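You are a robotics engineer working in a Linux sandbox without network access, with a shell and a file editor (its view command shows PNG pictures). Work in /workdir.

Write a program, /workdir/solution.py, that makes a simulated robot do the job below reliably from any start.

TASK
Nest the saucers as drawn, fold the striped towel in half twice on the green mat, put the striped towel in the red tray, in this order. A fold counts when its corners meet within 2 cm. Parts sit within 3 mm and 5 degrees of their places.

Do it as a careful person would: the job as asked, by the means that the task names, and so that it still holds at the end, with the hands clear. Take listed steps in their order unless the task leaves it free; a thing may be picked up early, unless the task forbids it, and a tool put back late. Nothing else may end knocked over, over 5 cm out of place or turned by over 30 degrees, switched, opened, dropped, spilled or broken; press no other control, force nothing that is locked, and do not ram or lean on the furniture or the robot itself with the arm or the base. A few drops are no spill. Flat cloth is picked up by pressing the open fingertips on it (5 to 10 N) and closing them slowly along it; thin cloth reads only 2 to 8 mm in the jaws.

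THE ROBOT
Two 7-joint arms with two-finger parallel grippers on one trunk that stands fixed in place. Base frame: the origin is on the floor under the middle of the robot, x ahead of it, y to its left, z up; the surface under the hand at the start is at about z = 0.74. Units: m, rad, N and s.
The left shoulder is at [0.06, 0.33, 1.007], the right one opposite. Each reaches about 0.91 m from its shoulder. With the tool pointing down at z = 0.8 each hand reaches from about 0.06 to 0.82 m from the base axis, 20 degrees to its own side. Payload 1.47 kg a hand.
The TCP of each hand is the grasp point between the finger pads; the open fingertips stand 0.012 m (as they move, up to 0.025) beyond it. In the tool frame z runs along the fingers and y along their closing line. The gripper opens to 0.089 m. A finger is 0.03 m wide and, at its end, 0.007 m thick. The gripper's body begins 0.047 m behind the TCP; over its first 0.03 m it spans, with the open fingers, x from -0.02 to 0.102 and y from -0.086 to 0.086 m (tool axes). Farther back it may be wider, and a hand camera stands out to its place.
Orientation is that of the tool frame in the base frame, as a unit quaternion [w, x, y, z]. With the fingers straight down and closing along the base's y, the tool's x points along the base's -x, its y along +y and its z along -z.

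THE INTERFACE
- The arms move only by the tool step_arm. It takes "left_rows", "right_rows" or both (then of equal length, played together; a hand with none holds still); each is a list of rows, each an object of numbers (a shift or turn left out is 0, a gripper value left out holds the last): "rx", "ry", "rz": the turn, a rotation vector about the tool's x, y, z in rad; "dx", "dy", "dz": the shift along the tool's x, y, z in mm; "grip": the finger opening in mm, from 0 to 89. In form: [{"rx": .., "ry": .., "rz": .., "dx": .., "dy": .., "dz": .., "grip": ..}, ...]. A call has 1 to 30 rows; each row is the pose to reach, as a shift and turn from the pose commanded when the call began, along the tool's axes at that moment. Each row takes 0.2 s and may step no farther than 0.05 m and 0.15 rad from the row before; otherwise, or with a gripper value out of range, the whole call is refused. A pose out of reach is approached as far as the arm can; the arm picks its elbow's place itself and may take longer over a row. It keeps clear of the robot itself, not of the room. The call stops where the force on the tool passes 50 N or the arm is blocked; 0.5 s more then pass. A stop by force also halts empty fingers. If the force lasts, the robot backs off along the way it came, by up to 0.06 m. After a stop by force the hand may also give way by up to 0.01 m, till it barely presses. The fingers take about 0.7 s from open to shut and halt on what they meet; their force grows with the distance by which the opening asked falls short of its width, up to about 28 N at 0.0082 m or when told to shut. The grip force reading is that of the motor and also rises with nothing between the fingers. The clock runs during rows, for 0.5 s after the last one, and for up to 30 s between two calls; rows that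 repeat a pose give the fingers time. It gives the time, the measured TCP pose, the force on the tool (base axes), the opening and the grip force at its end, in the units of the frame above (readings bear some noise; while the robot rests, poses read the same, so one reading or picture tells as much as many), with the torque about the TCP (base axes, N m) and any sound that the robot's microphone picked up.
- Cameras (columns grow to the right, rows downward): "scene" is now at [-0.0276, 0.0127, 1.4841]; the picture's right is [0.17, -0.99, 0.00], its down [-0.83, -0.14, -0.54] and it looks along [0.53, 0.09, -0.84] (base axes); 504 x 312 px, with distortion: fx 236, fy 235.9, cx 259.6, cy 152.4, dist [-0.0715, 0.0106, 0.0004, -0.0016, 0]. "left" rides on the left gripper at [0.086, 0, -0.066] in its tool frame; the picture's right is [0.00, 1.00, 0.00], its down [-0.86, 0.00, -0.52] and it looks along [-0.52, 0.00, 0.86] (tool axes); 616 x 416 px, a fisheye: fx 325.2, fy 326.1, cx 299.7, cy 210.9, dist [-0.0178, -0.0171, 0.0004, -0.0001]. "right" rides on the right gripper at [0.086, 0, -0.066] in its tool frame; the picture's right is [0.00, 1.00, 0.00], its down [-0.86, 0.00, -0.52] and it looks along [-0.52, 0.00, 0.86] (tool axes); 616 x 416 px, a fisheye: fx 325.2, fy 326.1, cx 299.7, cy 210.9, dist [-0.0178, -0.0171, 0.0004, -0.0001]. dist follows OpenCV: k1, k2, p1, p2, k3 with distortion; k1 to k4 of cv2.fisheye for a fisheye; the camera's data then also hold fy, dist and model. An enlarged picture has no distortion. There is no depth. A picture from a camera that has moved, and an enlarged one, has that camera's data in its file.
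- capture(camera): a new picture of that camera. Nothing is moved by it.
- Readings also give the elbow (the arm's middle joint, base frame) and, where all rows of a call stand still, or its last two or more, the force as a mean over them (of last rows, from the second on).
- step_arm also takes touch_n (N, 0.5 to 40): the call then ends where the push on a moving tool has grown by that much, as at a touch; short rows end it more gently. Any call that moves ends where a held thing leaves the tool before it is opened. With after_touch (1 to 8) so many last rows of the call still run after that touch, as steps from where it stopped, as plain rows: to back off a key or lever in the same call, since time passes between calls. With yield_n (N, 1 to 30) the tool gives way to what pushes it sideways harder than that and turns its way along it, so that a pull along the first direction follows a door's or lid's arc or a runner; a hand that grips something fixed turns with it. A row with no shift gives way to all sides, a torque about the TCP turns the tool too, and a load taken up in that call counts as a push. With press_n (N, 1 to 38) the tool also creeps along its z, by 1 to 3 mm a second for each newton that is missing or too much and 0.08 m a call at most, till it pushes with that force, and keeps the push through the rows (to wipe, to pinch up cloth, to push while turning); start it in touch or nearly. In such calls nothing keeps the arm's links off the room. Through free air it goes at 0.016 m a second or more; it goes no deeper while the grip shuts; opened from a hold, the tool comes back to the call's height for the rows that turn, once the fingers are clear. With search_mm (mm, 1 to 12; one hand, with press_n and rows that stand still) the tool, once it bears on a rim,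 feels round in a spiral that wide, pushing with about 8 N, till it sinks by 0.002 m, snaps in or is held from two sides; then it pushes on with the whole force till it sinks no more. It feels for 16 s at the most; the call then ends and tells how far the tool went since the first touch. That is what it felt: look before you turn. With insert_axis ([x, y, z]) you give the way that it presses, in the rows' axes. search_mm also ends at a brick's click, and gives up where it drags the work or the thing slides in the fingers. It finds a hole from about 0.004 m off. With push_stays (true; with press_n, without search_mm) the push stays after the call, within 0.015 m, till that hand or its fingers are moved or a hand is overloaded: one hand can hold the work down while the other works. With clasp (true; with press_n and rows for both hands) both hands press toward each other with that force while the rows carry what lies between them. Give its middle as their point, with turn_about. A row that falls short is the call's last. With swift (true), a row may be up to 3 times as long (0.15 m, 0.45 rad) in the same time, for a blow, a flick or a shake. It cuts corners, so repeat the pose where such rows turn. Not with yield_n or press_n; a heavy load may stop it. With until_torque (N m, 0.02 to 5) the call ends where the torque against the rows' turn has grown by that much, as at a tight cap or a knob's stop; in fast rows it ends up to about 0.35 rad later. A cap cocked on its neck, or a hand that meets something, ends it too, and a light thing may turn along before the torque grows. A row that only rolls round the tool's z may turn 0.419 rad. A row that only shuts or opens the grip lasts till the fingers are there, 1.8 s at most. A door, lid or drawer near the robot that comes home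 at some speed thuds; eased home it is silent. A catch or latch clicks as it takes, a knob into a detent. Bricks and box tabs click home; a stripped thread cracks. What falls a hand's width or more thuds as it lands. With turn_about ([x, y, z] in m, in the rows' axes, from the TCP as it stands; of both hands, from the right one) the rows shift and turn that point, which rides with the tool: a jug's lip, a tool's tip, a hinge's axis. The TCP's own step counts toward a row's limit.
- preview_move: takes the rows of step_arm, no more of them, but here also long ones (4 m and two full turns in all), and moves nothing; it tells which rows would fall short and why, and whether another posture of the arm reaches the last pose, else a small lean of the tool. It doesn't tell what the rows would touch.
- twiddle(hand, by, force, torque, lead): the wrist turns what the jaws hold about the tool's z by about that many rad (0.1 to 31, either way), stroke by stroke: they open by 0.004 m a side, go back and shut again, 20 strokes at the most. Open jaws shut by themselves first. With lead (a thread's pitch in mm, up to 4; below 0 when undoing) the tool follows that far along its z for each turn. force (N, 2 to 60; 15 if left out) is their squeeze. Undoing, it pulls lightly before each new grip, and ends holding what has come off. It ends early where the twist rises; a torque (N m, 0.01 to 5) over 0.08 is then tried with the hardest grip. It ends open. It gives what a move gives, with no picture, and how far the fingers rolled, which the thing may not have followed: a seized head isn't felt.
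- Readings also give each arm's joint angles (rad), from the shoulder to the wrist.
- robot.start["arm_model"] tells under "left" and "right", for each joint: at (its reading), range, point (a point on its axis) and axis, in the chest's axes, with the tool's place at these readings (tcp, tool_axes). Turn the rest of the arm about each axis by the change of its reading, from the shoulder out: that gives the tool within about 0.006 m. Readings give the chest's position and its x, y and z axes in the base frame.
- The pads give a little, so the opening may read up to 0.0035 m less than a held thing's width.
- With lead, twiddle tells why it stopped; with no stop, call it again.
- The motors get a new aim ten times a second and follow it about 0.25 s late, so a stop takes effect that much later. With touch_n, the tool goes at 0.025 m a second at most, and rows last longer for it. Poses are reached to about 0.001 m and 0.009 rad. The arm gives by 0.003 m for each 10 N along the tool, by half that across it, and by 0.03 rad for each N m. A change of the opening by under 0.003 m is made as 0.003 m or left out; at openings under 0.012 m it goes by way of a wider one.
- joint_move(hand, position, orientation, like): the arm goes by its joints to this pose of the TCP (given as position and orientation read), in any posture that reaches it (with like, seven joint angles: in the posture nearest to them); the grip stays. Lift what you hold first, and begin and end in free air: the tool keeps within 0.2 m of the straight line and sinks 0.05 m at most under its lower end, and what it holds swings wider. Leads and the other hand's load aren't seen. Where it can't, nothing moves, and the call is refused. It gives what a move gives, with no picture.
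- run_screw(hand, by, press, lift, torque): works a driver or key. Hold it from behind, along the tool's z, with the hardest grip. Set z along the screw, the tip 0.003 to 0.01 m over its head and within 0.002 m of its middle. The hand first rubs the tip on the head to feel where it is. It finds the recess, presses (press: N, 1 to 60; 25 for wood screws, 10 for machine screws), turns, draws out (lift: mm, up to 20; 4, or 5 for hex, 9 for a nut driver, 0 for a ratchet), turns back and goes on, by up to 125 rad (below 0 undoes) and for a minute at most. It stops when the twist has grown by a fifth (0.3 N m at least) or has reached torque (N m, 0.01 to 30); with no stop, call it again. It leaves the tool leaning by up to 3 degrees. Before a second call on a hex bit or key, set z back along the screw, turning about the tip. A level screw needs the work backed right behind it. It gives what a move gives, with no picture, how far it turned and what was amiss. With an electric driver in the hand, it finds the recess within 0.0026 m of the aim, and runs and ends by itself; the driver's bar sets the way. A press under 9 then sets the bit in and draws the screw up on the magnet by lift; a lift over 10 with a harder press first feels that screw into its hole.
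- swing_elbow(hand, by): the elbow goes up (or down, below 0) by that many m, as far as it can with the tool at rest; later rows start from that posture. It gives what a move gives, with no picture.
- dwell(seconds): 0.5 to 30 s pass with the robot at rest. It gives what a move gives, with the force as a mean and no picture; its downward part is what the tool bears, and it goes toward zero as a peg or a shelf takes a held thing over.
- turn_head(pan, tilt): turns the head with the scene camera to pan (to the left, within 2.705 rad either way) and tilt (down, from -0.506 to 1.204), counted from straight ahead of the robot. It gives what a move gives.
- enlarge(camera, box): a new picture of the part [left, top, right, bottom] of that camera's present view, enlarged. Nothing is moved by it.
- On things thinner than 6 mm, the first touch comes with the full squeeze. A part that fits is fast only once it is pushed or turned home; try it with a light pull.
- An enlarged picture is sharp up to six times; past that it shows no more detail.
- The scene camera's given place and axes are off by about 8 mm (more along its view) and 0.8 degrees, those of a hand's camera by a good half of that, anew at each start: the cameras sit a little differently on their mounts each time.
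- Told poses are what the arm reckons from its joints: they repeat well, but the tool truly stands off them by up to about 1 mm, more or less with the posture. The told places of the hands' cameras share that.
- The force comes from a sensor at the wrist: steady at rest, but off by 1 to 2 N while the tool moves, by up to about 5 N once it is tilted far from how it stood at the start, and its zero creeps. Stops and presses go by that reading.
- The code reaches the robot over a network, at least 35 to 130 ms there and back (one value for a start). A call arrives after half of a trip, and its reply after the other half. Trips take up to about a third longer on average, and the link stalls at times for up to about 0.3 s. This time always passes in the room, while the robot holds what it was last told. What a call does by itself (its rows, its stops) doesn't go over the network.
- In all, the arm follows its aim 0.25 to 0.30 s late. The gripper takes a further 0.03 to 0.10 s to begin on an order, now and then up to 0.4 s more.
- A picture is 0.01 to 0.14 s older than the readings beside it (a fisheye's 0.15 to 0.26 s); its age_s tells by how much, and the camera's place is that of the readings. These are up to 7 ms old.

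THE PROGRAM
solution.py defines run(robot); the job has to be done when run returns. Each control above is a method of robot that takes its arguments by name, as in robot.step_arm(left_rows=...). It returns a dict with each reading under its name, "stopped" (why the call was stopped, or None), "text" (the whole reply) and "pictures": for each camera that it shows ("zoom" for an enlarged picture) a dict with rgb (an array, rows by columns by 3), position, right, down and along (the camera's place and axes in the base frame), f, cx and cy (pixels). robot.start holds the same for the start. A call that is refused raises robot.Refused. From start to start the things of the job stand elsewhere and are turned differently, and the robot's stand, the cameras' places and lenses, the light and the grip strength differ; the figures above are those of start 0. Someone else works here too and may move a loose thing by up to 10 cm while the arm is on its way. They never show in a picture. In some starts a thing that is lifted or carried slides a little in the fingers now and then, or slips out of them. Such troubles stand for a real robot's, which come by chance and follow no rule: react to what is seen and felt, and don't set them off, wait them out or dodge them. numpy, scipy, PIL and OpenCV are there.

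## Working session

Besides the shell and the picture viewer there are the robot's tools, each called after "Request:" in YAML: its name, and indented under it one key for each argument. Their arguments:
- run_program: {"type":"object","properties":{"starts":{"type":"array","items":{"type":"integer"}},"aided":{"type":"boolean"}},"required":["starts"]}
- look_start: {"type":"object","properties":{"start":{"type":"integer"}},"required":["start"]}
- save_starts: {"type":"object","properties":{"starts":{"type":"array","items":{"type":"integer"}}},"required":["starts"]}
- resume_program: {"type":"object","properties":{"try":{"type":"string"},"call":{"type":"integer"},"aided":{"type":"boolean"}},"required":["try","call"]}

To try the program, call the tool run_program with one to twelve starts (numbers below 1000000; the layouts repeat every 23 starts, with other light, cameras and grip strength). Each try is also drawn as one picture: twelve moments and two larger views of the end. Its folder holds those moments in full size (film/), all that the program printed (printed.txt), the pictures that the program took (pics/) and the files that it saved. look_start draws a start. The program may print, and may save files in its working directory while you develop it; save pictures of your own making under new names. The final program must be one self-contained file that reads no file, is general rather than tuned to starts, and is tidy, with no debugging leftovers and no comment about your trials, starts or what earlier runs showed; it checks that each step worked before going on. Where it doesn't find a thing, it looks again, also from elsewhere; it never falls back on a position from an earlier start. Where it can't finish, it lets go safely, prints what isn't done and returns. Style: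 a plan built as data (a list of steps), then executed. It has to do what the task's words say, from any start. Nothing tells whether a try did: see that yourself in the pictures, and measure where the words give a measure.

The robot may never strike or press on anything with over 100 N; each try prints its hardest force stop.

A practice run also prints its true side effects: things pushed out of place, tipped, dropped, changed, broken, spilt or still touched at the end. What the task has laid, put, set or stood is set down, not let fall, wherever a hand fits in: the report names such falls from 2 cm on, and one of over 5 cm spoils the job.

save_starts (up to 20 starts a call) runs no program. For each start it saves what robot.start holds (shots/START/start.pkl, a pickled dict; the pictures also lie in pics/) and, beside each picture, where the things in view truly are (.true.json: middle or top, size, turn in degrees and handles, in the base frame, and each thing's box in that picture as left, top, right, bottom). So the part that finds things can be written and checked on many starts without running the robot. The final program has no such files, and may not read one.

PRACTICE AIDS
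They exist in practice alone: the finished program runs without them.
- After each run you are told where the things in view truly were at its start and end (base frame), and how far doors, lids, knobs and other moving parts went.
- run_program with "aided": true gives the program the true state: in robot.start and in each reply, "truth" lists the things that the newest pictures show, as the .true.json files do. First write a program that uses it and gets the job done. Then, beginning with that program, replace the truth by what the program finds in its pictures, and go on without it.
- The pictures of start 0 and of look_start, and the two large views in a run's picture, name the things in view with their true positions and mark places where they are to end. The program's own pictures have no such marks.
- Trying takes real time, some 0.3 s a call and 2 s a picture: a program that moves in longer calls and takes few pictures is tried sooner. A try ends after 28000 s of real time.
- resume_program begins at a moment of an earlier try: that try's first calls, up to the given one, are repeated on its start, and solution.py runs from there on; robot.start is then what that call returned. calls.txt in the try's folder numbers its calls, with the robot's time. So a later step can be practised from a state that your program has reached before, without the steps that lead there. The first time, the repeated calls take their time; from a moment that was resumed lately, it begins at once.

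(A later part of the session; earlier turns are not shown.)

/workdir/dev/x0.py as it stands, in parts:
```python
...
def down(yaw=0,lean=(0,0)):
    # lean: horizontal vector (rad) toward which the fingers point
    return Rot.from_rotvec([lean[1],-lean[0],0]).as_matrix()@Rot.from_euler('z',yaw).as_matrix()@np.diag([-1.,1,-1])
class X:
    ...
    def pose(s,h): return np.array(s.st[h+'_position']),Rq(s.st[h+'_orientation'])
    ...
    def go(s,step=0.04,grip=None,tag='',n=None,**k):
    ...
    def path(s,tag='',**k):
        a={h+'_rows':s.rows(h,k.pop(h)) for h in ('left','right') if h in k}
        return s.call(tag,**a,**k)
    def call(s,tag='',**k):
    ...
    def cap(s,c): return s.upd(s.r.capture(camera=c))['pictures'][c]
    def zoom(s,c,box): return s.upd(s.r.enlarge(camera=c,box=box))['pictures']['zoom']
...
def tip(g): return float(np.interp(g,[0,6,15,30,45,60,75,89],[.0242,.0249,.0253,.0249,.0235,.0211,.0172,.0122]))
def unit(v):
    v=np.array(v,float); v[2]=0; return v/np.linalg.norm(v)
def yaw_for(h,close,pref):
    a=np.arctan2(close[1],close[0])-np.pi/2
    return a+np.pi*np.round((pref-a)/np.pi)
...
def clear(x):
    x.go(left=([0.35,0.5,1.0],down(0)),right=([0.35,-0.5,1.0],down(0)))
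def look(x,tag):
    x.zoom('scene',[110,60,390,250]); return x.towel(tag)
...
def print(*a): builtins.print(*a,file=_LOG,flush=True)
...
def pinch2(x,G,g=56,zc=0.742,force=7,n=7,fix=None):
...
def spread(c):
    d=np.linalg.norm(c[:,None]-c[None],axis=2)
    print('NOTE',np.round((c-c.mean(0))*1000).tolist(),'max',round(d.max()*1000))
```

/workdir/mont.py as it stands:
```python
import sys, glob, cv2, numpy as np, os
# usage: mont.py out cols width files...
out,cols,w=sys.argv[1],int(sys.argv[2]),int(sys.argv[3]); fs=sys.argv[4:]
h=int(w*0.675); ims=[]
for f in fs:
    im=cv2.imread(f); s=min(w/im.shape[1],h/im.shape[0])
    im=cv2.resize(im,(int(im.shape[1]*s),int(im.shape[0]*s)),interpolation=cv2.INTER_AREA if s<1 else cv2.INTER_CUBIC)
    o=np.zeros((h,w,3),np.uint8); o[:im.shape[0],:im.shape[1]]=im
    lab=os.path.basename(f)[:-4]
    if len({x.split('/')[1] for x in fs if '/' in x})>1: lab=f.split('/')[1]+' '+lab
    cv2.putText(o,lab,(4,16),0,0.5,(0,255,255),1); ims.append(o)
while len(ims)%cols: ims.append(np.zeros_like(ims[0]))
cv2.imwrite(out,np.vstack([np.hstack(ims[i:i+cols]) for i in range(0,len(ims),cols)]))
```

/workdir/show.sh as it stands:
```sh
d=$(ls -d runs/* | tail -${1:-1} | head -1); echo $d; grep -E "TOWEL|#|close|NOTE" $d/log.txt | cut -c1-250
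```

Request:
resume_program:
  try: "005_start9"
  call: 14
  aided: true

```text
start 9: the program ran to its end; ended at 98 s after 37 calls; force stops 0; side effects: none; picture: runs/013_start9/film.png
truly, at the start (base frame, m): blue mixing saucer middle [0.3, -0.492, 0.755], turned 109.0 degrees; green mixing saucer middle [0.508, -0.407, 0.755], turned -90.0 degrees; yellow mixing saucer middle [0.422, -0.375, 0.755], turned -93.0 degrees; orange mixing saucer middle [0.5, -0.564, 0.753], turned -112.0 degrees; red mixing saucer middle [0.419, -0.503, 0.755], turned -90.0 degrees; saucer lid middle [0.329, -0.388, 0.76], turned 105.0 degrees; striped towel middle [0.38, 0.195, 0.739], its own corners [[0.461, 0.433, 0.708], [0.231, 0.356, 0.677], [0.301, -0.047, 0.742], [0.586, 0.045, 0.744]], 99% lying open; green mat top [0.475, -0.1, 0.74], turned -90.0 degrees; linen tray top [0.675, 0.275, 0.744], turned -90.0 degrees; saucer board middle [0.475, -0.455, 0.743], turned -90.0 degrees; saucer stand middle [0.605, -0.407, 0.753], turned -90.0 degrees
truly, at the end (base frame, m): blue mixing saucer middle [0.3, -0.492, 0.755], turned 109.0 degrees; green mixing saucer middle [0.508, -0.407, 0.755], turned -90.0 degrees; yellow mixing saucer middle [0.422, -0.375, 0.755], turned -93.0 degrees; orange mixing saucer middle [0.5, -0.564, 0.753], turned -112.0 degrees; red mixing saucer middle [0.419, -0.503, 0.755], turned -90.0 degrees; saucer lid middle [0.329, -0.388, 0.76], turned 105.0 degrees; striped towel middle [0.457, -0.076, 0.753], its own corners [[0.539, -0.113, 0.741], [0.462, -0.114, 0.741], [0.534, -0.17, 0.742], [0.539, -0.181, 0.76]], 27% lying open; green mat top [0.475, -0.1, 0.74], turned -90.0 degrees; linen tray top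 [0.675, 0.275, 0.744], turned -90.0 degrees; saucer board middle [0.475, -0.455, 0.743], turned -90.0 degrees; saucer stand middle [0.605, -0.407, 0.753], turned -90.0 degrees; red tray middle [0.675, 0.275, 0.752], turned -90.0 degrees
```

```bash
cd /workdir; sh show.sh; python3 mont.py v_a.png 4 440 $(for d in $(ls -d runs/* | tail -1); do ls $d/pics/*.png | tail -14 | sed '3d;4d'; done)
```

```text
runs/013_start9
TOWEL dragged {'centre': [0.45, -0.124, 0.741], 'top_z': 0.751, 'own_corners': [[0.567, 0.113, 0.741], [0.272, 0.065, 0.741], [0.341, -0.352, 0.742], [0.626, -0.305, 0.743]], 'lies_open': 1.0}
42.0 close left [0.3427, -0.1386, 0.7664] F [0.5, 1.6, 8.2] op 0.0055 3.0 
42.0 close right [0.5623, -0.1004, 0.7666] F [-1.1, 0.1, 7.9] op 0.0089 11.7 
TOWEL f1 lifted {'centre': [0.448, -0.12, 0.854], 'top_z': 0.959, 'own_corners': [[0.593, -0.07, 0.757], [0.309, -0.117, 0.761], [0.299, -0.144, 0.75], [0.589, -0.083, 0.752]], 'lies_open': 0.09}
TOWEL f1 laid {'centre': [0.45, -0.092, 0.743], 'top_z': 0.764, 'own_corners': [[0.62, -0.152, 0.741], [0.327, -0.205, 0.741], [0.321, -0.224, 0.742], [0.616, -0.168, 0.742]], 'lies_open': 0.51}
TOWEL fold1 {'centre': [0.449, -0.092, 0.742], 'top_z': 0.758, 'own_corners': [[0.62, -0.152, 0.741], [0.327, -0.205, 0.741], [0.321, -0.225, 0.742], [0.616, -0.168, 0.742]], 'lies_open': 0.54}
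NOTE [ 4. 16. -1.] [ 6. 20. -1.]
80.4 close left [0.4407, -0.0167, 0.7676] F [-1.0, -0.8, 6.2] op 0.0101 27.0 
80.4 close right [0.4676, -0.1571, 0.7671] F [-0.3, 0.3, 6.9] op 0.0113 27.7 
TOWEL f2 lifted {'centre': [0.452, -0.08, 0.814], 'top_z': 0.9, 'own_corners': [[0.534, -0.12, 0.741], [0.41, -0.144, 0.741], [0.438, -0.197, 0.753], [0.478, -0.198, 0.765]], 'lies_open': 0.15}
TOWEL f2 laid {'centre': [0.458, -0.076, 0.755], 'top_z': 0.786, 'own_corners': [[0.539, -0.113, 0.741], [0.462, -0.114, 0.741], [0.535, -0.17, 0.742], [0.539, -0.182, 0.759]], 'lies_open': 0.24}
TOWEL fold2 {'centre': [0.457, -0.076, 0.753], 'top_z': 0.785, 'own_corners': [[0.539, -0.113, 0.741], [0.462, -0.114, 0.741], [0.534, -0.17, 0.742], [0.539, -0.181, 0.76]], 'lies_open': 0.27}
NOTE [[20.0, 32.0, -5.0], [-57.0, 31.0, -5.0], [15.0, -25.0, -4.0], [20.0, -36.0, 14.0]] max 104
```

View /workdir/v_a.png

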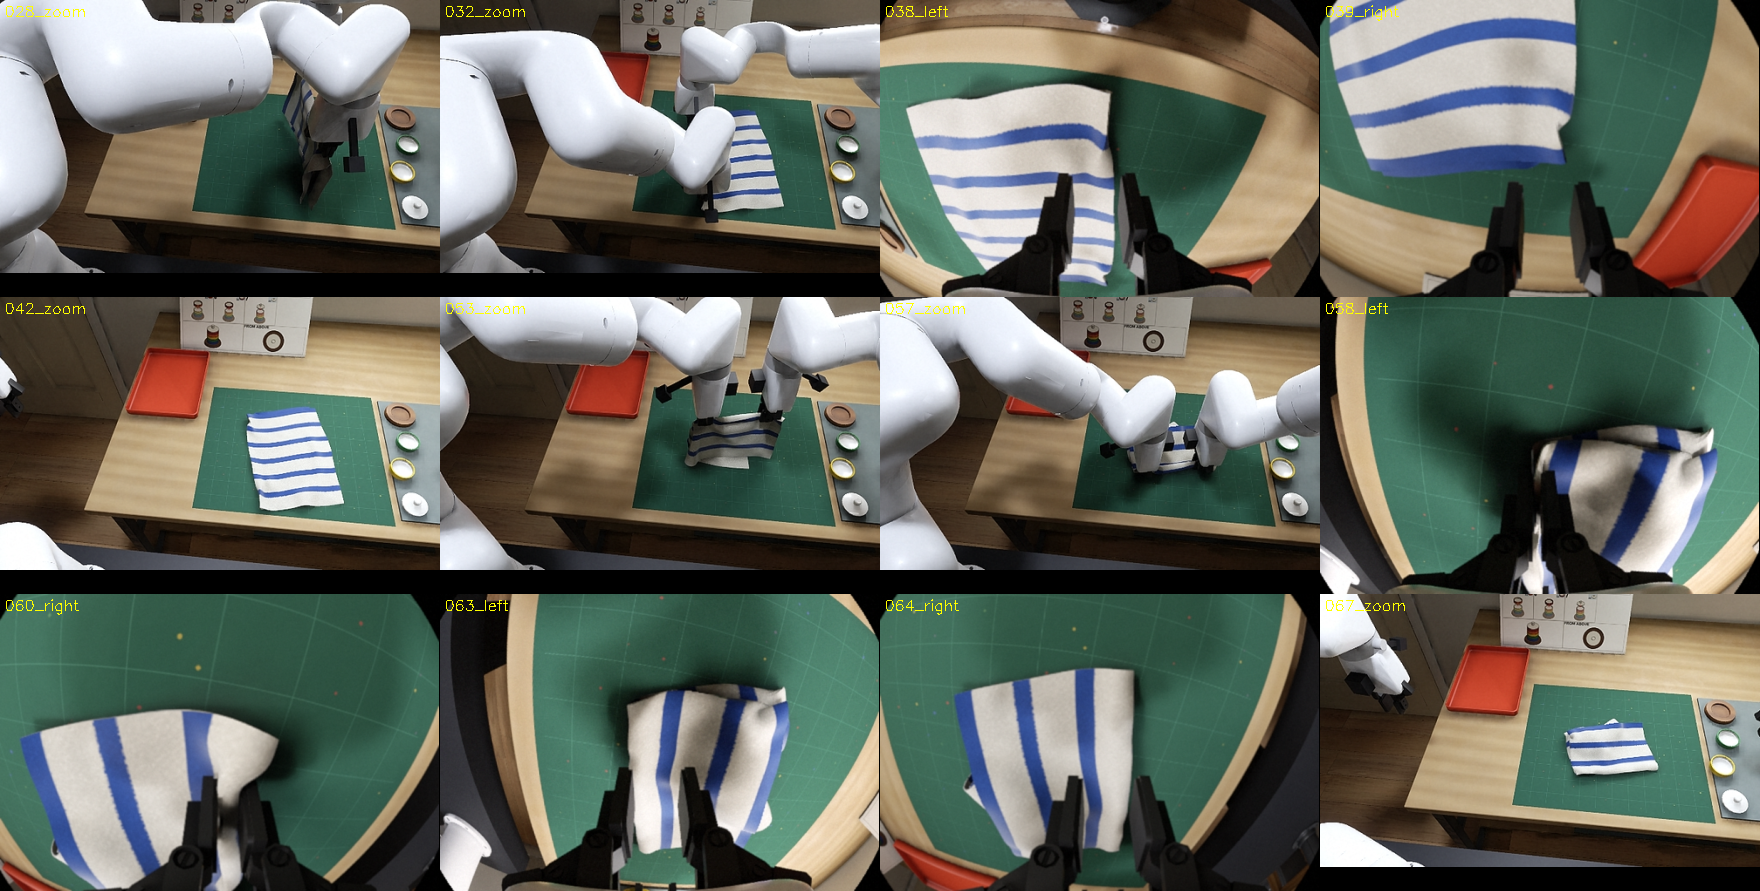

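```bash
cd /workdir; grep enlarge runs/013_start9/calls.txt | tr '\n' ';'; cat >> dev/x0.py <<'E'
def quiet(x):
    x.zoom('scene',[110,60,390,250]); return np.array(x.T['striped towel']['own_corners'])
E
cat > dev/e9.py <<'E'
def run(robot):
    x=X(robot)
    c=look(x,'f1')
    x.go(right=([0.4,-0.4,0.95],down(-np.pi/2)))
    for g,F,ins,n in TESTS:
        FL,NL,NR,FR=c
        e=unit(FL+FR-NL-NR); u=np.array([-e[1],e[0],0])
        m=c.mean(0)
        G={'right':(m+ins*u,down(yaw_for('right',e,-0.5*np.pi)))}
        pinch2(x,G,g=g,n=n,zc=0.746,force=F)
        x.cap('right')
        p=x.pose('right')[0]
        x.go(right=(p+[0,0,0.03],None),step=0.01)
        d=quiet(x); x.cap('right')
        print('NOTE',g,F,ins,n,'op',x.st['right_opening'],'bottom',np.round(1000*((c[0]-c[1])@e-(d[0]-d[1])@e)),'top',np.round(1000*((c[3]-c[2])@e-(d[3]-d[2])@e)))
        x.go(right=(p,None),step=0.01)
        x.call('open',right_rows=[{'grip':float(k)} for k in np.linspace(15,85,8)],press_n=6)
        x.go(right=(p+[0,0,0.06],None),step=0.02)
        c=quiet(x); print('NOTE   after: len',np.round(1000*(c[0]-c[1])@e),np.round(1000*(c[3]-c[2])@e),'gaps',np.round(1000*(c[0]-c[3])),np.round(1000*(c[1]-c[2])))
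E
(cat dev/x0.py; echo "TESTS=[(60,7,0.04,8),(60,12,0.04,8),(85,7,0.04,10),(85,12,0.04,10),(45,10,0.04,8),(60,3,0.04,8),(60,20,0.04,8)]"; cat dev/e9.py) > solution.py
```

```text
3 4.3 s enlarge;14 25.7 s enlarge;15 25.8 s enlarge;21 46.4 s enlarge;24 53.4 s enlarge;32 61.1 s enlarge;40 83.8 s enlarge;43 90.9 s enlarge;51 98.3 s enlarge;
```

Request:
resume_program:
  try: "013_start9"
  call: 32
  aided: true

```text
start 9: the program ran to its end; ended at 202 s after 86 calls; force stops 0; side effects: none; picture: runs/014_start9/film.png
truly, at the start (base frame, m): blue mixing saucer middle [0.3, -0.492, 0.755], turned 109.0 degrees; green mixing saucer middle [0.508, -0.407, 0.755], turned -90.0 degrees; yellow mixing saucer middle [0.422, -0.375, 0.755], turned -93.0 degrees; orange mixing saucer middle [0.5, -0.564, 0.753], turned -112.0 degrees; red mixing saucer middle [0.419, -0.503, 0.755], turned -90.0 degrees; saucer lid middle [0.329, -0.388, 0.76], turned 105.0 degrees; striped towel middle [0.38, 0.195, 0.739], its own corners [[0.461, 0.433, 0.708], [0.231, 0.356, 0.677], [0.301, -0.047, 0.742], [0.586, 0.045, 0.744]], 99% lying open; green mat top [0.475, -0.1, 0.74], turned -90.0 degrees; linen tray top [0.675, 0.275, 0.744], turned -90.0 degrees; saucer board middle [0.475, -0.455, 0.743], turned -90.0 degrees; saucer stand middle [0.605, -0.407, 0.753], turned -90.0 degrees
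truly, at the end (base frame, m): blue mixing saucer middle [0.3, -0.492, 0.755], turned 109.0 degrees; green mixing saucer middle [0.508, -0.407, 0.755], turned -90.0 degrees; yellow mixing saucer middle [0.422, -0.375, 0.755], turned -93.0 degrees; orange mixing saucer middle [0.5, -0.564, 0.753], turned -112.0 degrees; red mixing saucer middle [0.419, -0.503, 0.755], turned -90.0 degrees; saucer lid middle [0.329, -0.388, 0.76], turned 105.0 degrees; striped towel middle [0.455, -0.106, 0.744], its own corners [[0.617, -0.166, 0.741], [0.345, -0.224, 0.741], [0.352, -0.245, 0.743], [0.6, -0.192, 0.742]], 52% lying open; green mat top [0.475, -0.1, 0.74], turned -90.0 degrees; linen tray top [0.675, 0.275, 0.744], turned -90.0 degrees; saucer stand middle [0.605, -0.407, 0.753], turned -90.0 degrees; saucer board middle [0.475, -0.455, 0.743], turned -90.0 degrees
```

```bash
cd /workdir; sh show.sh | grep -v close; python3 mont.py v_a.png 4 440 $(for d in $(ls -d runs/* | tail -1); do ls $d/pics/*right.png | tail -14 | sed -n '2~2p'; ls $d/pics/*zoom.png | tail -1; done)
```

```text
runs/014_start9
TOWEL f1 {'centre': [0.449, -0.092, 0.742], 'top_z': 0.758, 'own_corners': [[0.62, -0.152, 0.741], [0.327, -0.205, 0.741], [0.321, -0.225, 0.742], [0.616, -0.168, 0.742]], 'lies_open': 0.54}
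NOTE 60 7 0.04 8 op 0.0113 bottom 42.0 top 66.0
NOTE   after: len 290.0 273.0 gaps [16. 24. -2.] [ 0. 19. -2.]
NOTE 60 12 0.04 8 op 0.0036 bottom 44.0 top 60.0
NOTE   after: len 288.0 258.0 gaps [26. 29. -1.] [-3. 19. -2.]
NOTE 85 7 0.04 10 op 0.0108 bottom 68.0 top 71.0
NOTE   after: len 271.0 251.0 gaps [18. 24. -1.] [-2. 20. -2.]
NOTE 85 12 0.04 10 op 0.0036 bottom 87.0 top 95.0
NOTE   after: len 259.0 241.0 gaps [16. 16. -1.] [-3. 19. -2.]
NOTE 45 10 0.04 8 op 0.0036 bottom 27.0 top 46.0
NOTE   after: len 286.0 257.0 gaps [19. 20. -1.] [-11.  21.  -2.]
NOTE 60 3 0.04 8 op 0.0103 bottom 30.0 top 31.0
NOTE   after: len 278.0 251.0 gaps [17. 25. -1.] [-9. 21. -2.]
NOTE 60 20 0.04 8 op 0.0113 bottom 24.0 top 23.0
NOTE   after: len 278.0 254.0 gaps [17. 26. -1.] [-7. 21. -2.]
```

View /workdir/v_a.png

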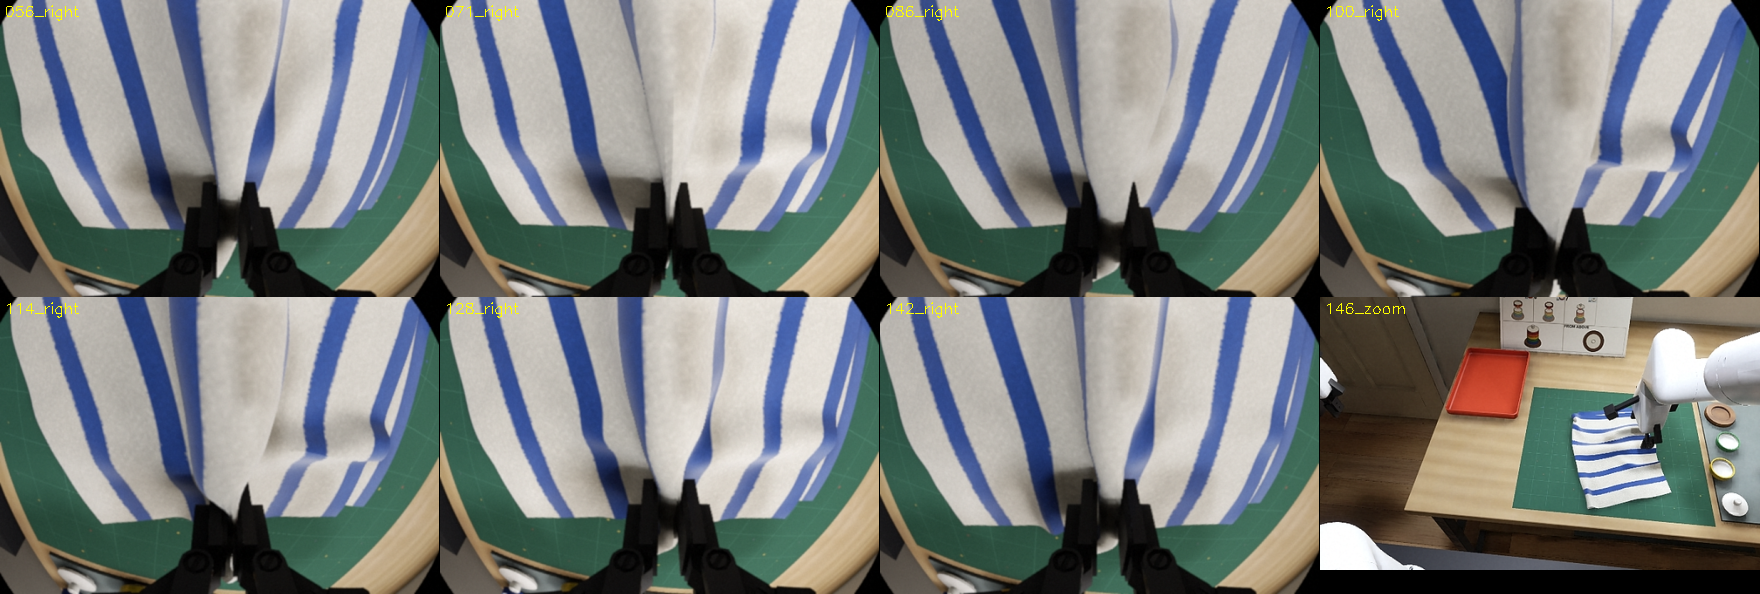

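```bash
cd /workdir; python3 - <<'E'
import cv2, numpy as np
a=cv2.imread('runs/010_start9/pics/050_zoom.png')[370:450,70:400][::-1]
a=cv2.resize(a,None,fx=5,fy=5,interpolation=cv2.INTER_CUBIC)
a=(255*(a/255.)**0.6).astype(np.uint8)
b=cv2.imread('runs/008_start9/pics/039_left.png')[0:260,200:530]
b=cv2.resize(b,None,fx=2.5,fy=2.5,interpolation=cv2.INTER_CUBIC)
c=cv2.imread('runs/012_start9/pics/070_left.png')[0:260,140:470]
c=cv2.resize(c,None,fx=2.5,fy=2.5,interpolation=cv2.INTER_CUBIC)
cv2.imwrite('v_a.png',np.vstack([a,np.hstack([b,c])]))
E
```

```text
(no output)
```

View /workdir/v_a.png

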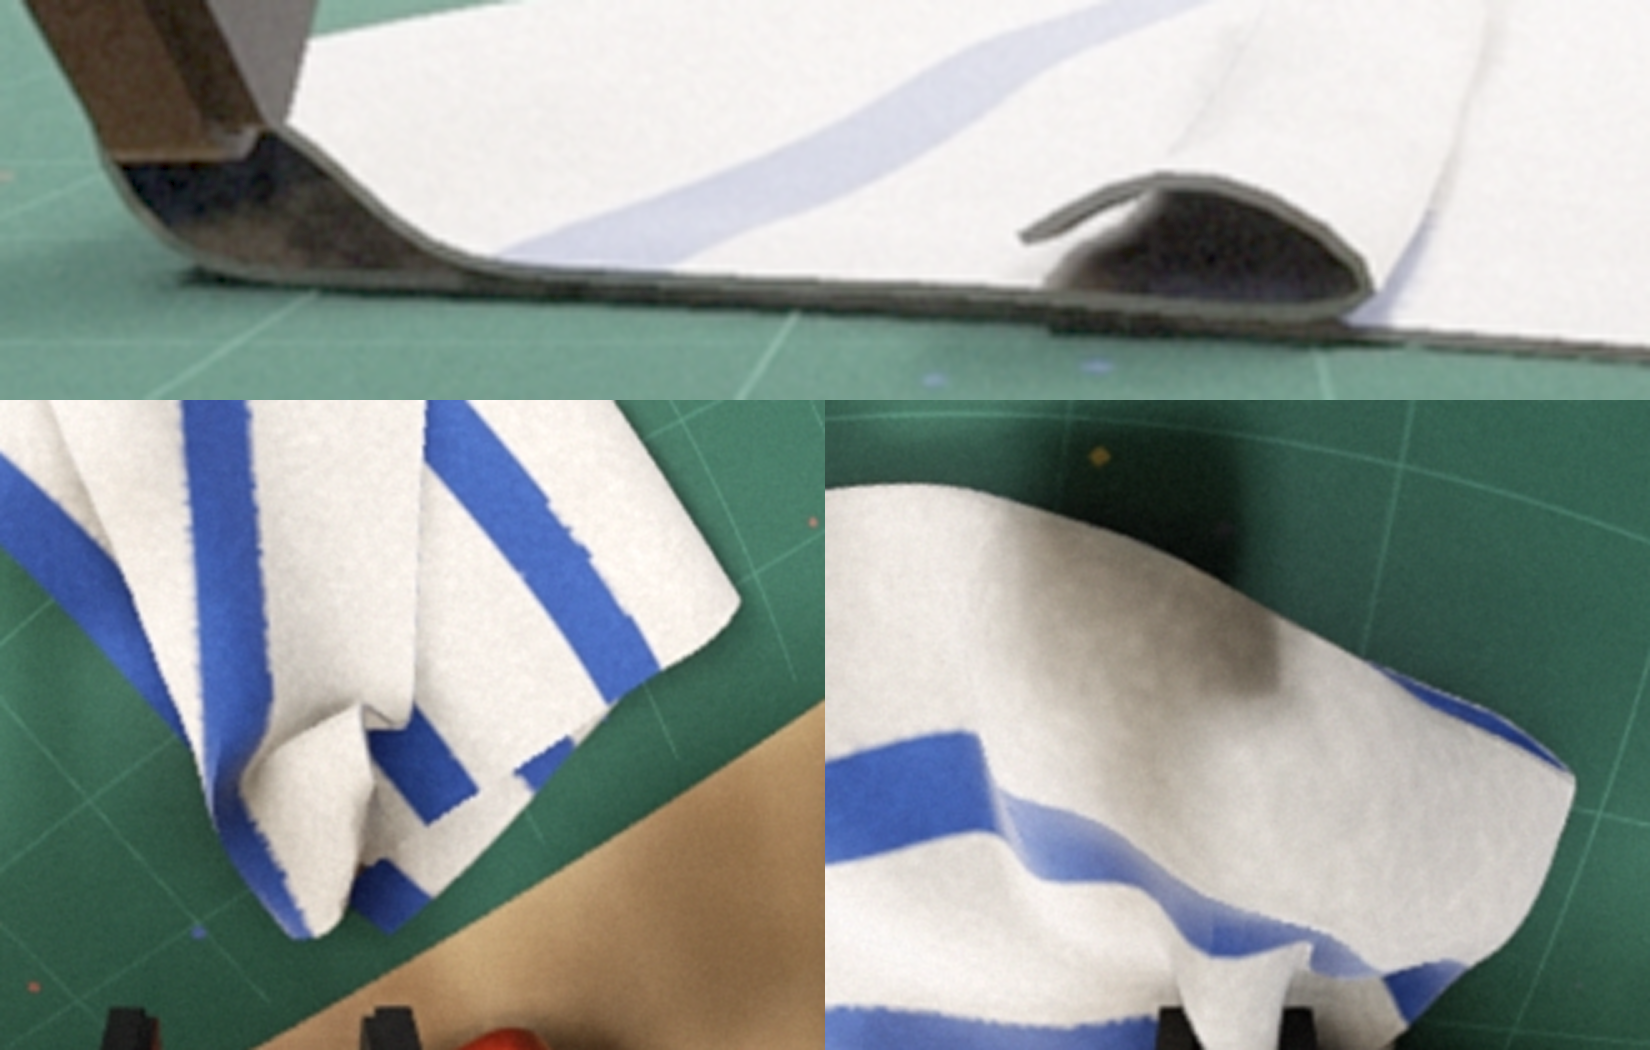

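```bash
cd /workdir; cat > dev/e10.py <<'E'
def run(robot):
    x=X(robot)
    c0=c=look(x,'f1')
    x.go(right=([0.4,-0.4,0.95],down(-np.pi/2)));x.go(right=([0.45,-0.3,0.95],down(-np.pi+0.1)))
    for s,g,F,ins,n in TESTS:
        FL,NL,NR,FR=c
        u=unit(FL+NL-FR-NR); e=np.array([u[1],-u[0],0])
        m=c.mean(0)
        G={'right':(m-ins*e+s*u,down(yaw_for('right',u,-np.pi)))}
        pinch2(x,G,g=g,n=n,zc=0.744,force=F)
        o1=x.st['right_opening'],x.st['right_finger_force']
        p=x.pose('right')[0]
        d=quiet(x); tz=x.T['striped towel']['top_z']
        x.go(right=(p+[0,0,0.06],None),step=0.01,grip=0)
        x.cap('right')
        L=lambda c:np.round(1000*np.array([(c[1]-c[2])@u,(c[0]-c[3])@u]))
        print('NOTE',s,g,F,ins,n,'op',o1,x.st['right_opening'],x.st['right_finger_force'],'drawn bottom,top',L(c)-L(d),'apex',round(tz-0.742,3),round(x.T['striped towel']['top_z']-0.06-0.742,3))
        x.go(right=(p,None),step=0.01)
        x.call('open',right_rows=[{'grip':float(k)} for k in np.linspace(15,85,8)],press_n=6)
        x.go(right=(p+[0,0,0.06],None),step=0.02)
        c=quiet(x); print('NOTE   after: len',L(c),'gaps',np.round(1000*(c[0]-c[1])),np.round(1000*(c[3]-c[2])))
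E
(cat dev/x0.py; echo "TESTS=[(0,60,8,0.025,18),(-0.13,80,8,0.025,24),(0.13,45,8,0.025,14),(-0.065,60,12,0.025,18),(0.065,70,5,0.025,21)]"; cat dev/e10.py) > solution.py
```

```text
(no output)
```

Request:
resume_program:
  try: "011_start9"
  call: 32
  aided: true

```text
start 9: the program ran to its end; ended at 168 s after 58 calls; force stops 0; side effects: none; picture: runs/015_start9/film.png
truly, at the start (base frame, m): blue mixing saucer middle [0.3, -0.492, 0.755], turned 109.0 degrees; green mixing saucer middle [0.508, -0.407, 0.755], turned -90.0 degrees; yellow mixing saucer middle [0.422, -0.375, 0.755], turned -93.0 degrees; orange mixing saucer middle [0.5, -0.564, 0.753], turned -112.0 degrees; red mixing saucer middle [0.419, -0.503, 0.755], turned -90.0 degrees; saucer lid middle [0.329, -0.388, 0.76], turned 105.0 degrees; striped towel middle [0.38, 0.195, 0.739], its own corners [[0.461, 0.433, 0.708], [0.231, 0.356, 0.677], [0.301, -0.047, 0.742], [0.586, 0.045, 0.744]], 99% lying open; green mat top [0.475, -0.1, 0.74], turned -90.0 degrees; linen tray top [0.675, 0.275, 0.744], turned -90.0 degrees; saucer board middle [0.475, -0.455, 0.743], turned -90.0 degrees; saucer stand middle [0.605, -0.407, 0.753], turned -90.0 degrees
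truly, at the end (base frame, m): blue mixing saucer middle [0.3, -0.492, 0.755], turned 109.0 degrees; green mixing saucer middle [0.508, -0.407, 0.755], turned -90.0 degrees; yellow mixing saucer middle [0.422, -0.375, 0.755], turned -93.0 degrees; red mixing saucer middle [0.419, -0.503, 0.755], turned -90.0 degrees; saucer lid middle [0.329, -0.388, 0.76], turned 105.0 degrees; striped towel middle [0.5, -0.113, 0.748], its own corners [[0.585, 0.03, 0.742], [0.535, 0.057, 0.746], [0.594, -0.259, 0.741], [0.594, -0.256, 0.758]], 42% lying open; green mat top [0.475, -0.1, 0.74], turned -90.0 degrees; linen tray top [0.675, 0.275, 0.744], turned -90.0 degrees; red tray middle [0.675, 0.275, 0.752], turned -90.0 degrees; saucer stand middle [0.605, -0.407, 0.753], turned -90.0 degrees; saucer leaflet middle [0.929, 0.065, 0.873], turned -90.0 degrees; saucer board middle [0.475, -0.455, 0.743], turned -90.0 degrees
```

```bash
cd /workdir; sh show.sh | grep -v close; python3 mont.py v_a.png 3 560 $(for d in $(ls -d runs/* | tail -1); do ls $d/pics/*right.png | tail -5; ls $d/pics/*zoom.png | tail -1; done)
```

```text
runs/015_start9
TOWEL f1 {'centre': [0.462, -0.122, 0.742], 'top_z': 0.755, 'own_corners': [[0.499, 0.105, 0.743], [0.492, 0.099, 0.741], [0.56, -0.317, 0.741], [0.563, -0.312, 0.746]], 'lies_open': 0.52}
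NOTE 0 60 8 0.025 18 op (0.0108, 27.1) 0.0091 22.3 drawn bottom,top [42. 58.] apex 0.03 0.018
NOTE   after: len [370. 349.] gaps [26. -8.  0.] [ 5. 10.  5.]
NOTE -0.13 80 8 0.025 24 op (0.0048, 28.1) 0.0048 27.9 drawn bottom,top [31. 32.] apex 0.03 0.024
NOTE   after: len [344. 356.] gaps [26. -8.  0.] [ 17. -22.   3.]
NOTE 0.13 45 8 0.025 14 op (0.0115, 18.1) 0.0036 28.3 drawn bottom,top [17. 15.] apex 0.026 0.01
NOTE   after: len [332. 324.] gaps [ 45. -29.   0.] [ 16. -24.   0.]
NOTE -0.065 60 12 0.025 18 op (0.0043, 8.8) 0.0043 9.4 drawn bottom,top [ 8. 22.] apex 0.027 0.02
NOTE   after: len [337. 319.] gaps [54. -9.  0.] [-1.  3. 16.]
NOTE 0.065 70 5 0.025 21 op (0.0036, 19.1) 0.0036 19.1 drawn bottom,top [14. 28.] apex 0.028 0.025
NOTE   after: len [321. 283.] gaps [ 50. -27.  -4.] [ 0.  3. 17.]
```

View /workdir/v_a.png

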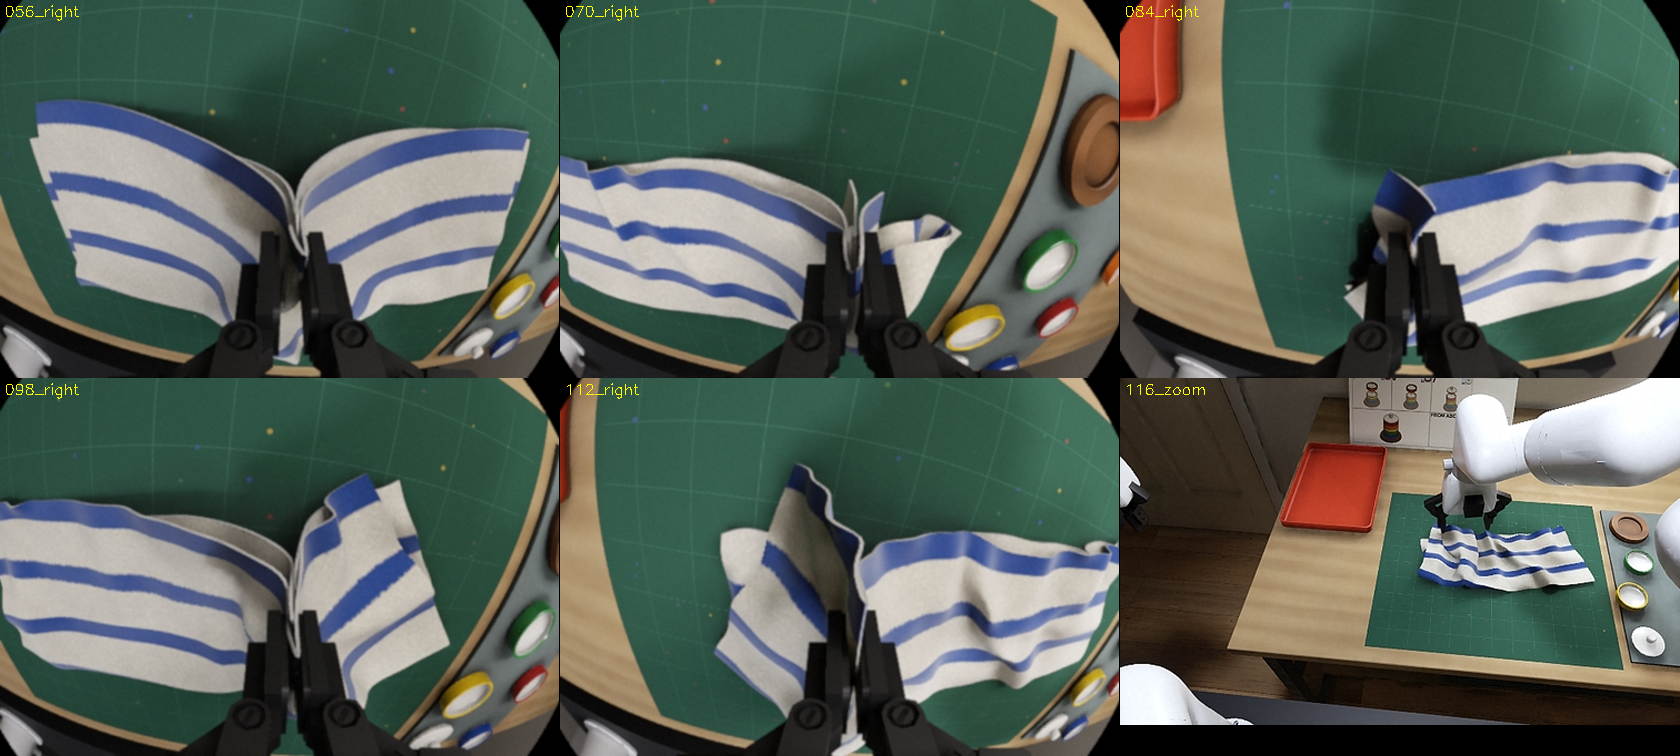

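```bash
cd /workdir; cat >> dev/x0.py <<'E'
def midfold2(x,G,d,half,end,run,tag='',zl=0.772,lean=0.0,pics=True):
    # lift; lay along d so that the fold ends `end` from where it was pinched; run: length of the descent
    P={h:x.pose(h)[0] for h in G}
    H=half-0.012
    def at(s,z,a=0): return {h:(np.r_[(P[h]+d*s)[:2],z],Rot.from_rotvec(np.cross([0,0,1],d)*a).as_matrix()@G[h][1]) for h in G}
    x.go(**at(0,0.79),step=0.01,tag='close lift',grip=0)
    top=0.765+H+0.012
    x.go(**at(0,top),step=0.012,tag='lift'); look(x,tag+' lifted')
    if pics:
        for h in G: x.cap(h)
    x.go(**at(end-run,top),step=0.015,tag='over')
    pts=[at(end-run+run*t,zl+(top-zl)*(1-(0.6*t+0.4*t*t)),lean*t) for t in np.linspace(0,1,29)[1:]]
    x.path('lay',**{h:[p[h] for p in pts] for h in G}); look(x,tag+' laid')
    x.call('open',**{h+'_rows':[{'grip':25}]*2 for h in G})
    x.go(**{h:(x.pose(h)[0]+[0.0,0,0.07],None) for h in G},step=0.02)
    if pics:
        for h in G: x.cap(h)
E
cat > dev/e8.py <<'E'
def run(robot):
    x=X(robot)
    c=look(x,'dragged')
    FL,NL,NR,FR=c
    u=unit(FL+NL-FR-NR); e=np.array([u[1],-u[0],0]); side=0.03
    G={'left':((NL+NR)/2+side*e,down(yaw_for('left',u,0))),'right':((FL+FR)/2-side*e,down(yaw_for('right',u,0)))}
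    pinch2(x,G,g=60,n=18,force=8)
    midfold2(x,G,u,0.21,0.135,0.30,tag='f1',pics=False)
    clear(x); c=look(x,'fold1'); print('NOTE',np.round(1000*(c[0]-c[3])),np.round(1000*(c[1]-c[2])))
    FL,NL,NR,FR=c
    e=unit(FL+FR-NL-NR); u=np.array([-e[1],e[0],0])
    m=c.mean(0)
    x.go(left=([0.4,0.3,0.95],down(np.pi-0.1)),right=([0.4,-0.4,0.95],down(-np.pi+0.1)))
    G={'left':(m+0.17*u,down(yaw_for('left',e,1.5*np.pi))),'right':(m+0.025*u,down(yaw_for('right',e,-1.5*np.pi)))}
    x.go(**{h:(p+[0,0.03 if h=='left' else -0.03,0.15],R) for h,(p,R) in G.items()})
    pinch2(x,G,g=63,n=20,zc=0.744,force=8)
    midfold2(x,G,-e,0.15,0.07,0.22,tag='f2',zl=0.775)
    x.go(left=([0.4,0.4,0.95],down(np.pi-0.1)),right=([0.4,-0.4,0.95],down(-np.pi+0.1)))
    c=look(x,'fold2'); spread(c)
E
cat dev/x0.py dev/e8.py > solution.py
```

```text
(no output)
```

Request:
resume_program:
  try: "005_start9"
  call: 14
  aided: true

```text
start 9: the program ran to its end; ended at 116 s after 35 calls; force stops 0; side effects: none; picture: runs/016_start9/film.png
truly, at the start (base frame, m): blue mixing saucer middle [0.3, -0.492, 0.755], turned 109.0 degrees; green mixing saucer middle [0.508, -0.407, 0.755], turned -90.0 degrees; yellow mixing saucer middle [0.422, -0.375, 0.755], turned -93.0 degrees; orange mixing saucer middle [0.5, -0.564, 0.753], turned -112.0 degrees; red mixing saucer middle [0.419, -0.503, 0.755], turned -90.0 degrees; saucer lid middle [0.329, -0.388, 0.76], turned 105.0 degrees; striped towel middle [0.38, 0.195, 0.739], its own corners [[0.461, 0.433, 0.708], [0.231, 0.356, 0.677], [0.301, -0.047, 0.742], [0.586, 0.045, 0.744]], 99% lying open; green mat top [0.475, -0.1, 0.74], turned -90.0 degrees; linen tray top [0.675, 0.275, 0.744], turned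 -90.0 degrees; saucer board middle [0.475, -0.455, 0.743], turned -90.0 degrees; saucer stand middle [0.605, -0.407, 0.753], turned -90.0 degrees
truly, at the end (base frame, m): blue mixing saucer middle [0.3, -0.492, 0.755], turned 109.0 degrees; green mixing saucer middle [0.508, -0.407, 0.755], turned -90.0 degrees; yellow mixing saucer middle [0.422, -0.375, 0.755], turned -93.0 degrees; orange mixing saucer middle [0.5, -0.564, 0.753], turned -112.0 degrees; red mixing saucer middle [0.419, -0.503, 0.755], turned -90.0 degrees; saucer lid middle [0.329, -0.388, 0.76], turned 105.0 degrees; striped towel middle [0.45, -0.04, 0.75], its own corners [[0.561, -0.035, 0.741], [0.478, -0.064, 0.741], [0.516, -0.165, 0.741], [0.513, -0.167, 0.746]], 35% lying open; green mat top [0.475, -0.1, 0.74], turned -90.0 degrees; linen tray top [0.675, 0.275, 0.744], turned -90.0 degrees; saucer board middle [0.475, -0.455, 0.743], turned -90.0 degrees; saucer stand middle [0.605, -0.407, 0.753], turned -90.0 degrees; red tray middle [0.675, 0.275, 0.752], turned -90.0 degrees
```

```bash
cd /workdir; sh show.sh; python3 mont.py v_a.png 4 440 $(for d in $(ls -d runs/* | tail -1); do ls $d/pics/*.png | tail -8; done)
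```

```text
runs/016_start9
TOWEL dragged {'centre': [0.45, -0.124, 0.741], 'top_z': 0.751, 'own_corners': [[0.567, 0.113, 0.741], [0.272, 0.065, 0.741], [0.341, -0.352, 0.742], [0.626, -0.305, 0.743]], 'lies_open': 1.0}
50.9 close left [0.3391, -0.1402, 0.7663] F [2.2, 0.3, 8.3] op 0.0031 22.2 
50.9 close right [0.5676, -0.0983, 0.7661] F [-1.9, -0.2, 7.9] op 0.0029 11.4 
52.1 close lift left [0.3363, -0.1386, 0.7842] F [0.1, 0.1, -0.3] op 0.0031 22.0 
52.1 close lift right [0.5672, -0.1004, 0.7847] F [-0.2, -0.2, -0.2] op 0.0029 11.4 
TOWEL f1 lifted {'centre': [0.445, -0.121, 0.863], 'top_z': 0.965, 'own_corners': [[0.6, -0.078, 0.77], [0.307, -0.139, 0.77], [0.298, -0.168, 0.773], [0.572, -0.088, 0.741]], 'lies_open': 0.08}
    # left hand out of reach, approached as far as the arm can: row 12 (row 12: the arm is stretched; short by 0.014 m and 0.0 rad)
TOWEL f1 laid {'centre': [0.441, -0.069, 0.743], 'top_z': 0.763, 'own_corners': [[0.614, -0.133, 0.741], [0.318, -0.185, 0.741], [0.297, -0.187, 0.743], [0.595, -0.166, 0.744]], 'lies_open': 0.52}
TOWEL fold1 {'centre': [0.441, -0.069, 0.742], 'top_z': 0.756, 'own_corners': [[0.614, -0.133, 0.741], [0.318, -0.185, 0.741], [0.297, -0.187, 0.743], [0.595, -0.167, 0.744]], 'lies_open': 0.55}
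NOTE [19. 34. -3.] [21.  2. -2.]
94.6 close left [0.4363, -0.0013, 0.7675] F [-1.3, 0.1, 8.1] op 0.0115 18.1 
94.6 close right [0.454, -0.1424, 0.7672] F [-0.4, -0.3, 7.1] op 0.0108 25.4 
96.3 close lift left [0.4352, 0.0006, 0.7847] F [-0.1, -1.0, -0.3] op 0.0091 27.7 
96.3 close lift right [0.453, -0.1433, 0.7859] F [0.2, 0.6, -0.3] op 0.0108 25.1 
TOWEL f2 lifted {'centre': [0.446, -0.05, 0.814], 'top_z': 0.907, 'own_corners': [[0.549, -0.047, 0.741], [0.382, -0.107, 0.741], [0.456, -0.172, 0.756], [0.466, -0.169, 0.767]], 'lies_open': 0.19}
TOWEL f2 laid {'centre': [0.45, -0.04, 0.751], 'top_z': 0.776, 'own_corners': [[0.561, -0.034, 0.741], [0.478, -0.064, 0.741], [0.516, -0.164, 0.741], [0.513, -0.167, 0.746]], 'lies_open': 0.33}
TOWEL fold2 {'centre': [0.45, -0.04, 0.75], 'top_z': 0.774, 'own_corners': [[0.561, -0.035, 0.741], [0.478, -0.064, 0.741], [0.516, -0.165, 0.741], [0.513, -0.167, 0.746]], 'lies_open': 0.35}
NOTE [[44.0, 73.0, -1.0], [-39.0, 44.0, -1.0], [-1.0, -57.0, -1.0], [-4.0, -59.0, 4.0]] max 141
```

View /workdir/v_a.png

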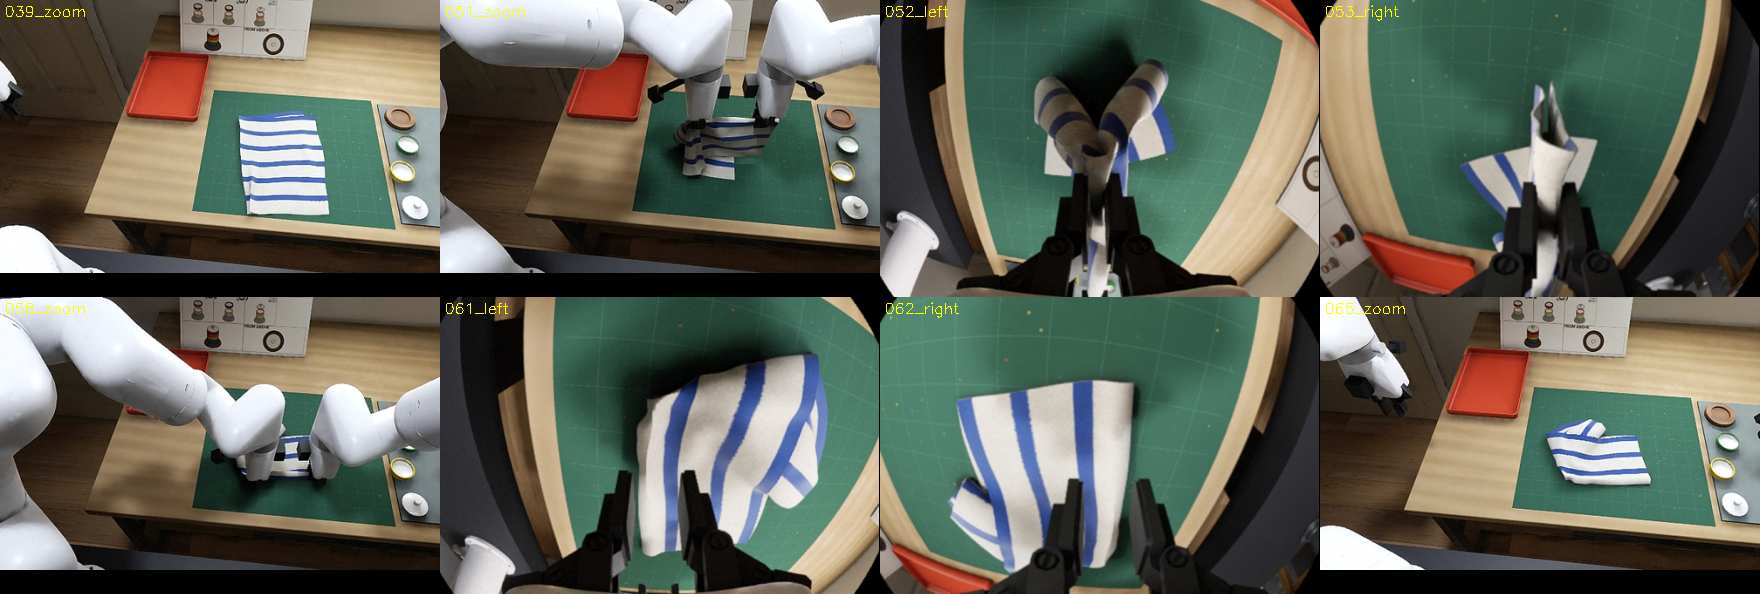

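```bash
cd /workdir; cat > dev/e11.py <<'E'
def run(robot):
    x=X(robot)
    c=look(x,'f1')
    x.go(right=([0.4,-0.4,0.95],down(-np.pi/2)));x.go(right=([0.45,-0.3,0.95],down(-np.pi+0.1)))
    for s,g,F,ins in TESTS:
        FL,NL,NR,FR=c
        u=unit(FL-FR); e=np.array([u[1],-u[0],0])
        p=FL-s*u-ins*e; R=down(yaw_for('right',u,-np.pi))
        x.go(right=([p[0],p[1],0.80],R),grip=g)
        x.go(right=([p[0],p[1],0.742+tip(g)+0.003],R),step=0.015)
        x.call('press',right_rows=[{}]*5,press_n=F)
        gs=np.arange(g-3.1,0,-3.1); k=len(gs)//3
        for part in (gs[:k],gs[k:2*k],list(gs[2*k:-1])+[0,0]):
            x.call('cl',right_rows=[{'grip':float(a)} for a in part],press_n=F)
            x.zoom('right',[190,200,410,350])
        o1=x.st['right_opening'],x.st['right_finger_force']
        p=x.pose('right')[0]
        x.go(right=(p+[0,0,0.04],None),step=0.01,grip=0)
        x.zoom('right',[190,200,410,350])
        print('NOTE',s,g,F,ins,'op',o1,x.st['right_opening'],x.st['right_finger_force'],'apex',round(x.T['striped towel']['top_z']-0.04-0.742,3))
        x.go(right=(p,None),step=0.01)
        x.call('open',right_rows=[{'grip':float(k)} for k in np.linspace(10,g+15,8)],press_n=6)
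        x.go(right=(p+[0,0,0.06],None),step=0.02)
        c=quiet(x)
E
(cat dev/x0.py; echo "TESTS=[(0.36,60,8,0.017),(0.285,50,8,0.017),(0.21,42,8,0.017),(0.135,34,8,0.017),(0.06,28,8,0.017)]"; cat dev/e11.py) > solution.py
```

```text
(no output)
```

Request:
resume_program:
  try: "005_start9"
  call: 14
  aided: true

```text
start 9: the program ran to its end; ended at 140 s after 78 calls; force stops 0; side effects: none; picture: runs/017_start9/film.png
truly, at the start (base frame, m): blue mixing saucer middle [0.3, -0.492, 0.755], turned 109.0 degrees; green mixing saucer middle [0.508, -0.407, 0.755], turned -90.0 degrees; yellow mixing saucer middle [0.422, -0.375, 0.755], turned -93.0 degrees; orange mixing saucer middle [0.5, -0.564, 0.753], turned -112.0 degrees; red mixing saucer middle [0.419, -0.503, 0.755], turned -90.0 degrees; saucer lid middle [0.329, -0.388, 0.76], turned 105.0 degrees; striped towel middle [0.38, 0.195, 0.739], its own corners [[0.461, 0.433, 0.708], [0.231, 0.356, 0.677], [0.301, -0.047, 0.742], [0.586, 0.045, 0.744]], 99% lying open; green mat top [0.475, -0.1, 0.74], turned -90.0 degrees; linen tray top [0.675, 0.275, 0.744], turned -90.0 degrees; saucer board middle [0.475, -0.455, 0.743], turned -90.0 degrees; saucer stand middle [0.605, -0.407, 0.753], turned -90.0 degrees
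truly, at the end (base frame, m): blue mixing saucer middle [0.3, -0.492, 0.755], turned 109.0 degrees; green mixing saucer middle [0.508, -0.407, 0.755], turned -90.0 degrees; yellow mixing saucer middle [0.422, -0.375, 0.755], turned -93.0 degrees; red mixing saucer middle [0.419, -0.503, 0.755], turned -90.0 degrees; saucer lid middle [0.329, -0.388, 0.76], turned 105.0 degrees; striped towel middle [0.486, -0.15, 0.743], its own corners [[0.653, 0.013, 0.741], [0.364, 0.063, 0.741], [0.358, -0.353, 0.742], [0.644, -0.301, 0.745]], 88% lying open; green mat top [0.475, -0.1, 0.74], turned -90.0 degrees; linen tray top [0.675, 0.275, 0.744], turned -90.0 degrees; saucer leaflet middle [0.929, 0.065, 0.873], turned -90.0 degrees; red tray middle [0.675, 0.275, 0.752], turned -90.0 degrees; saucer stand middle [0.605, -0.407, 0.753], turned -90.0 degrees; saucer board middle [0.475, -0.455, 0.743], turned -90.0 degrees
```

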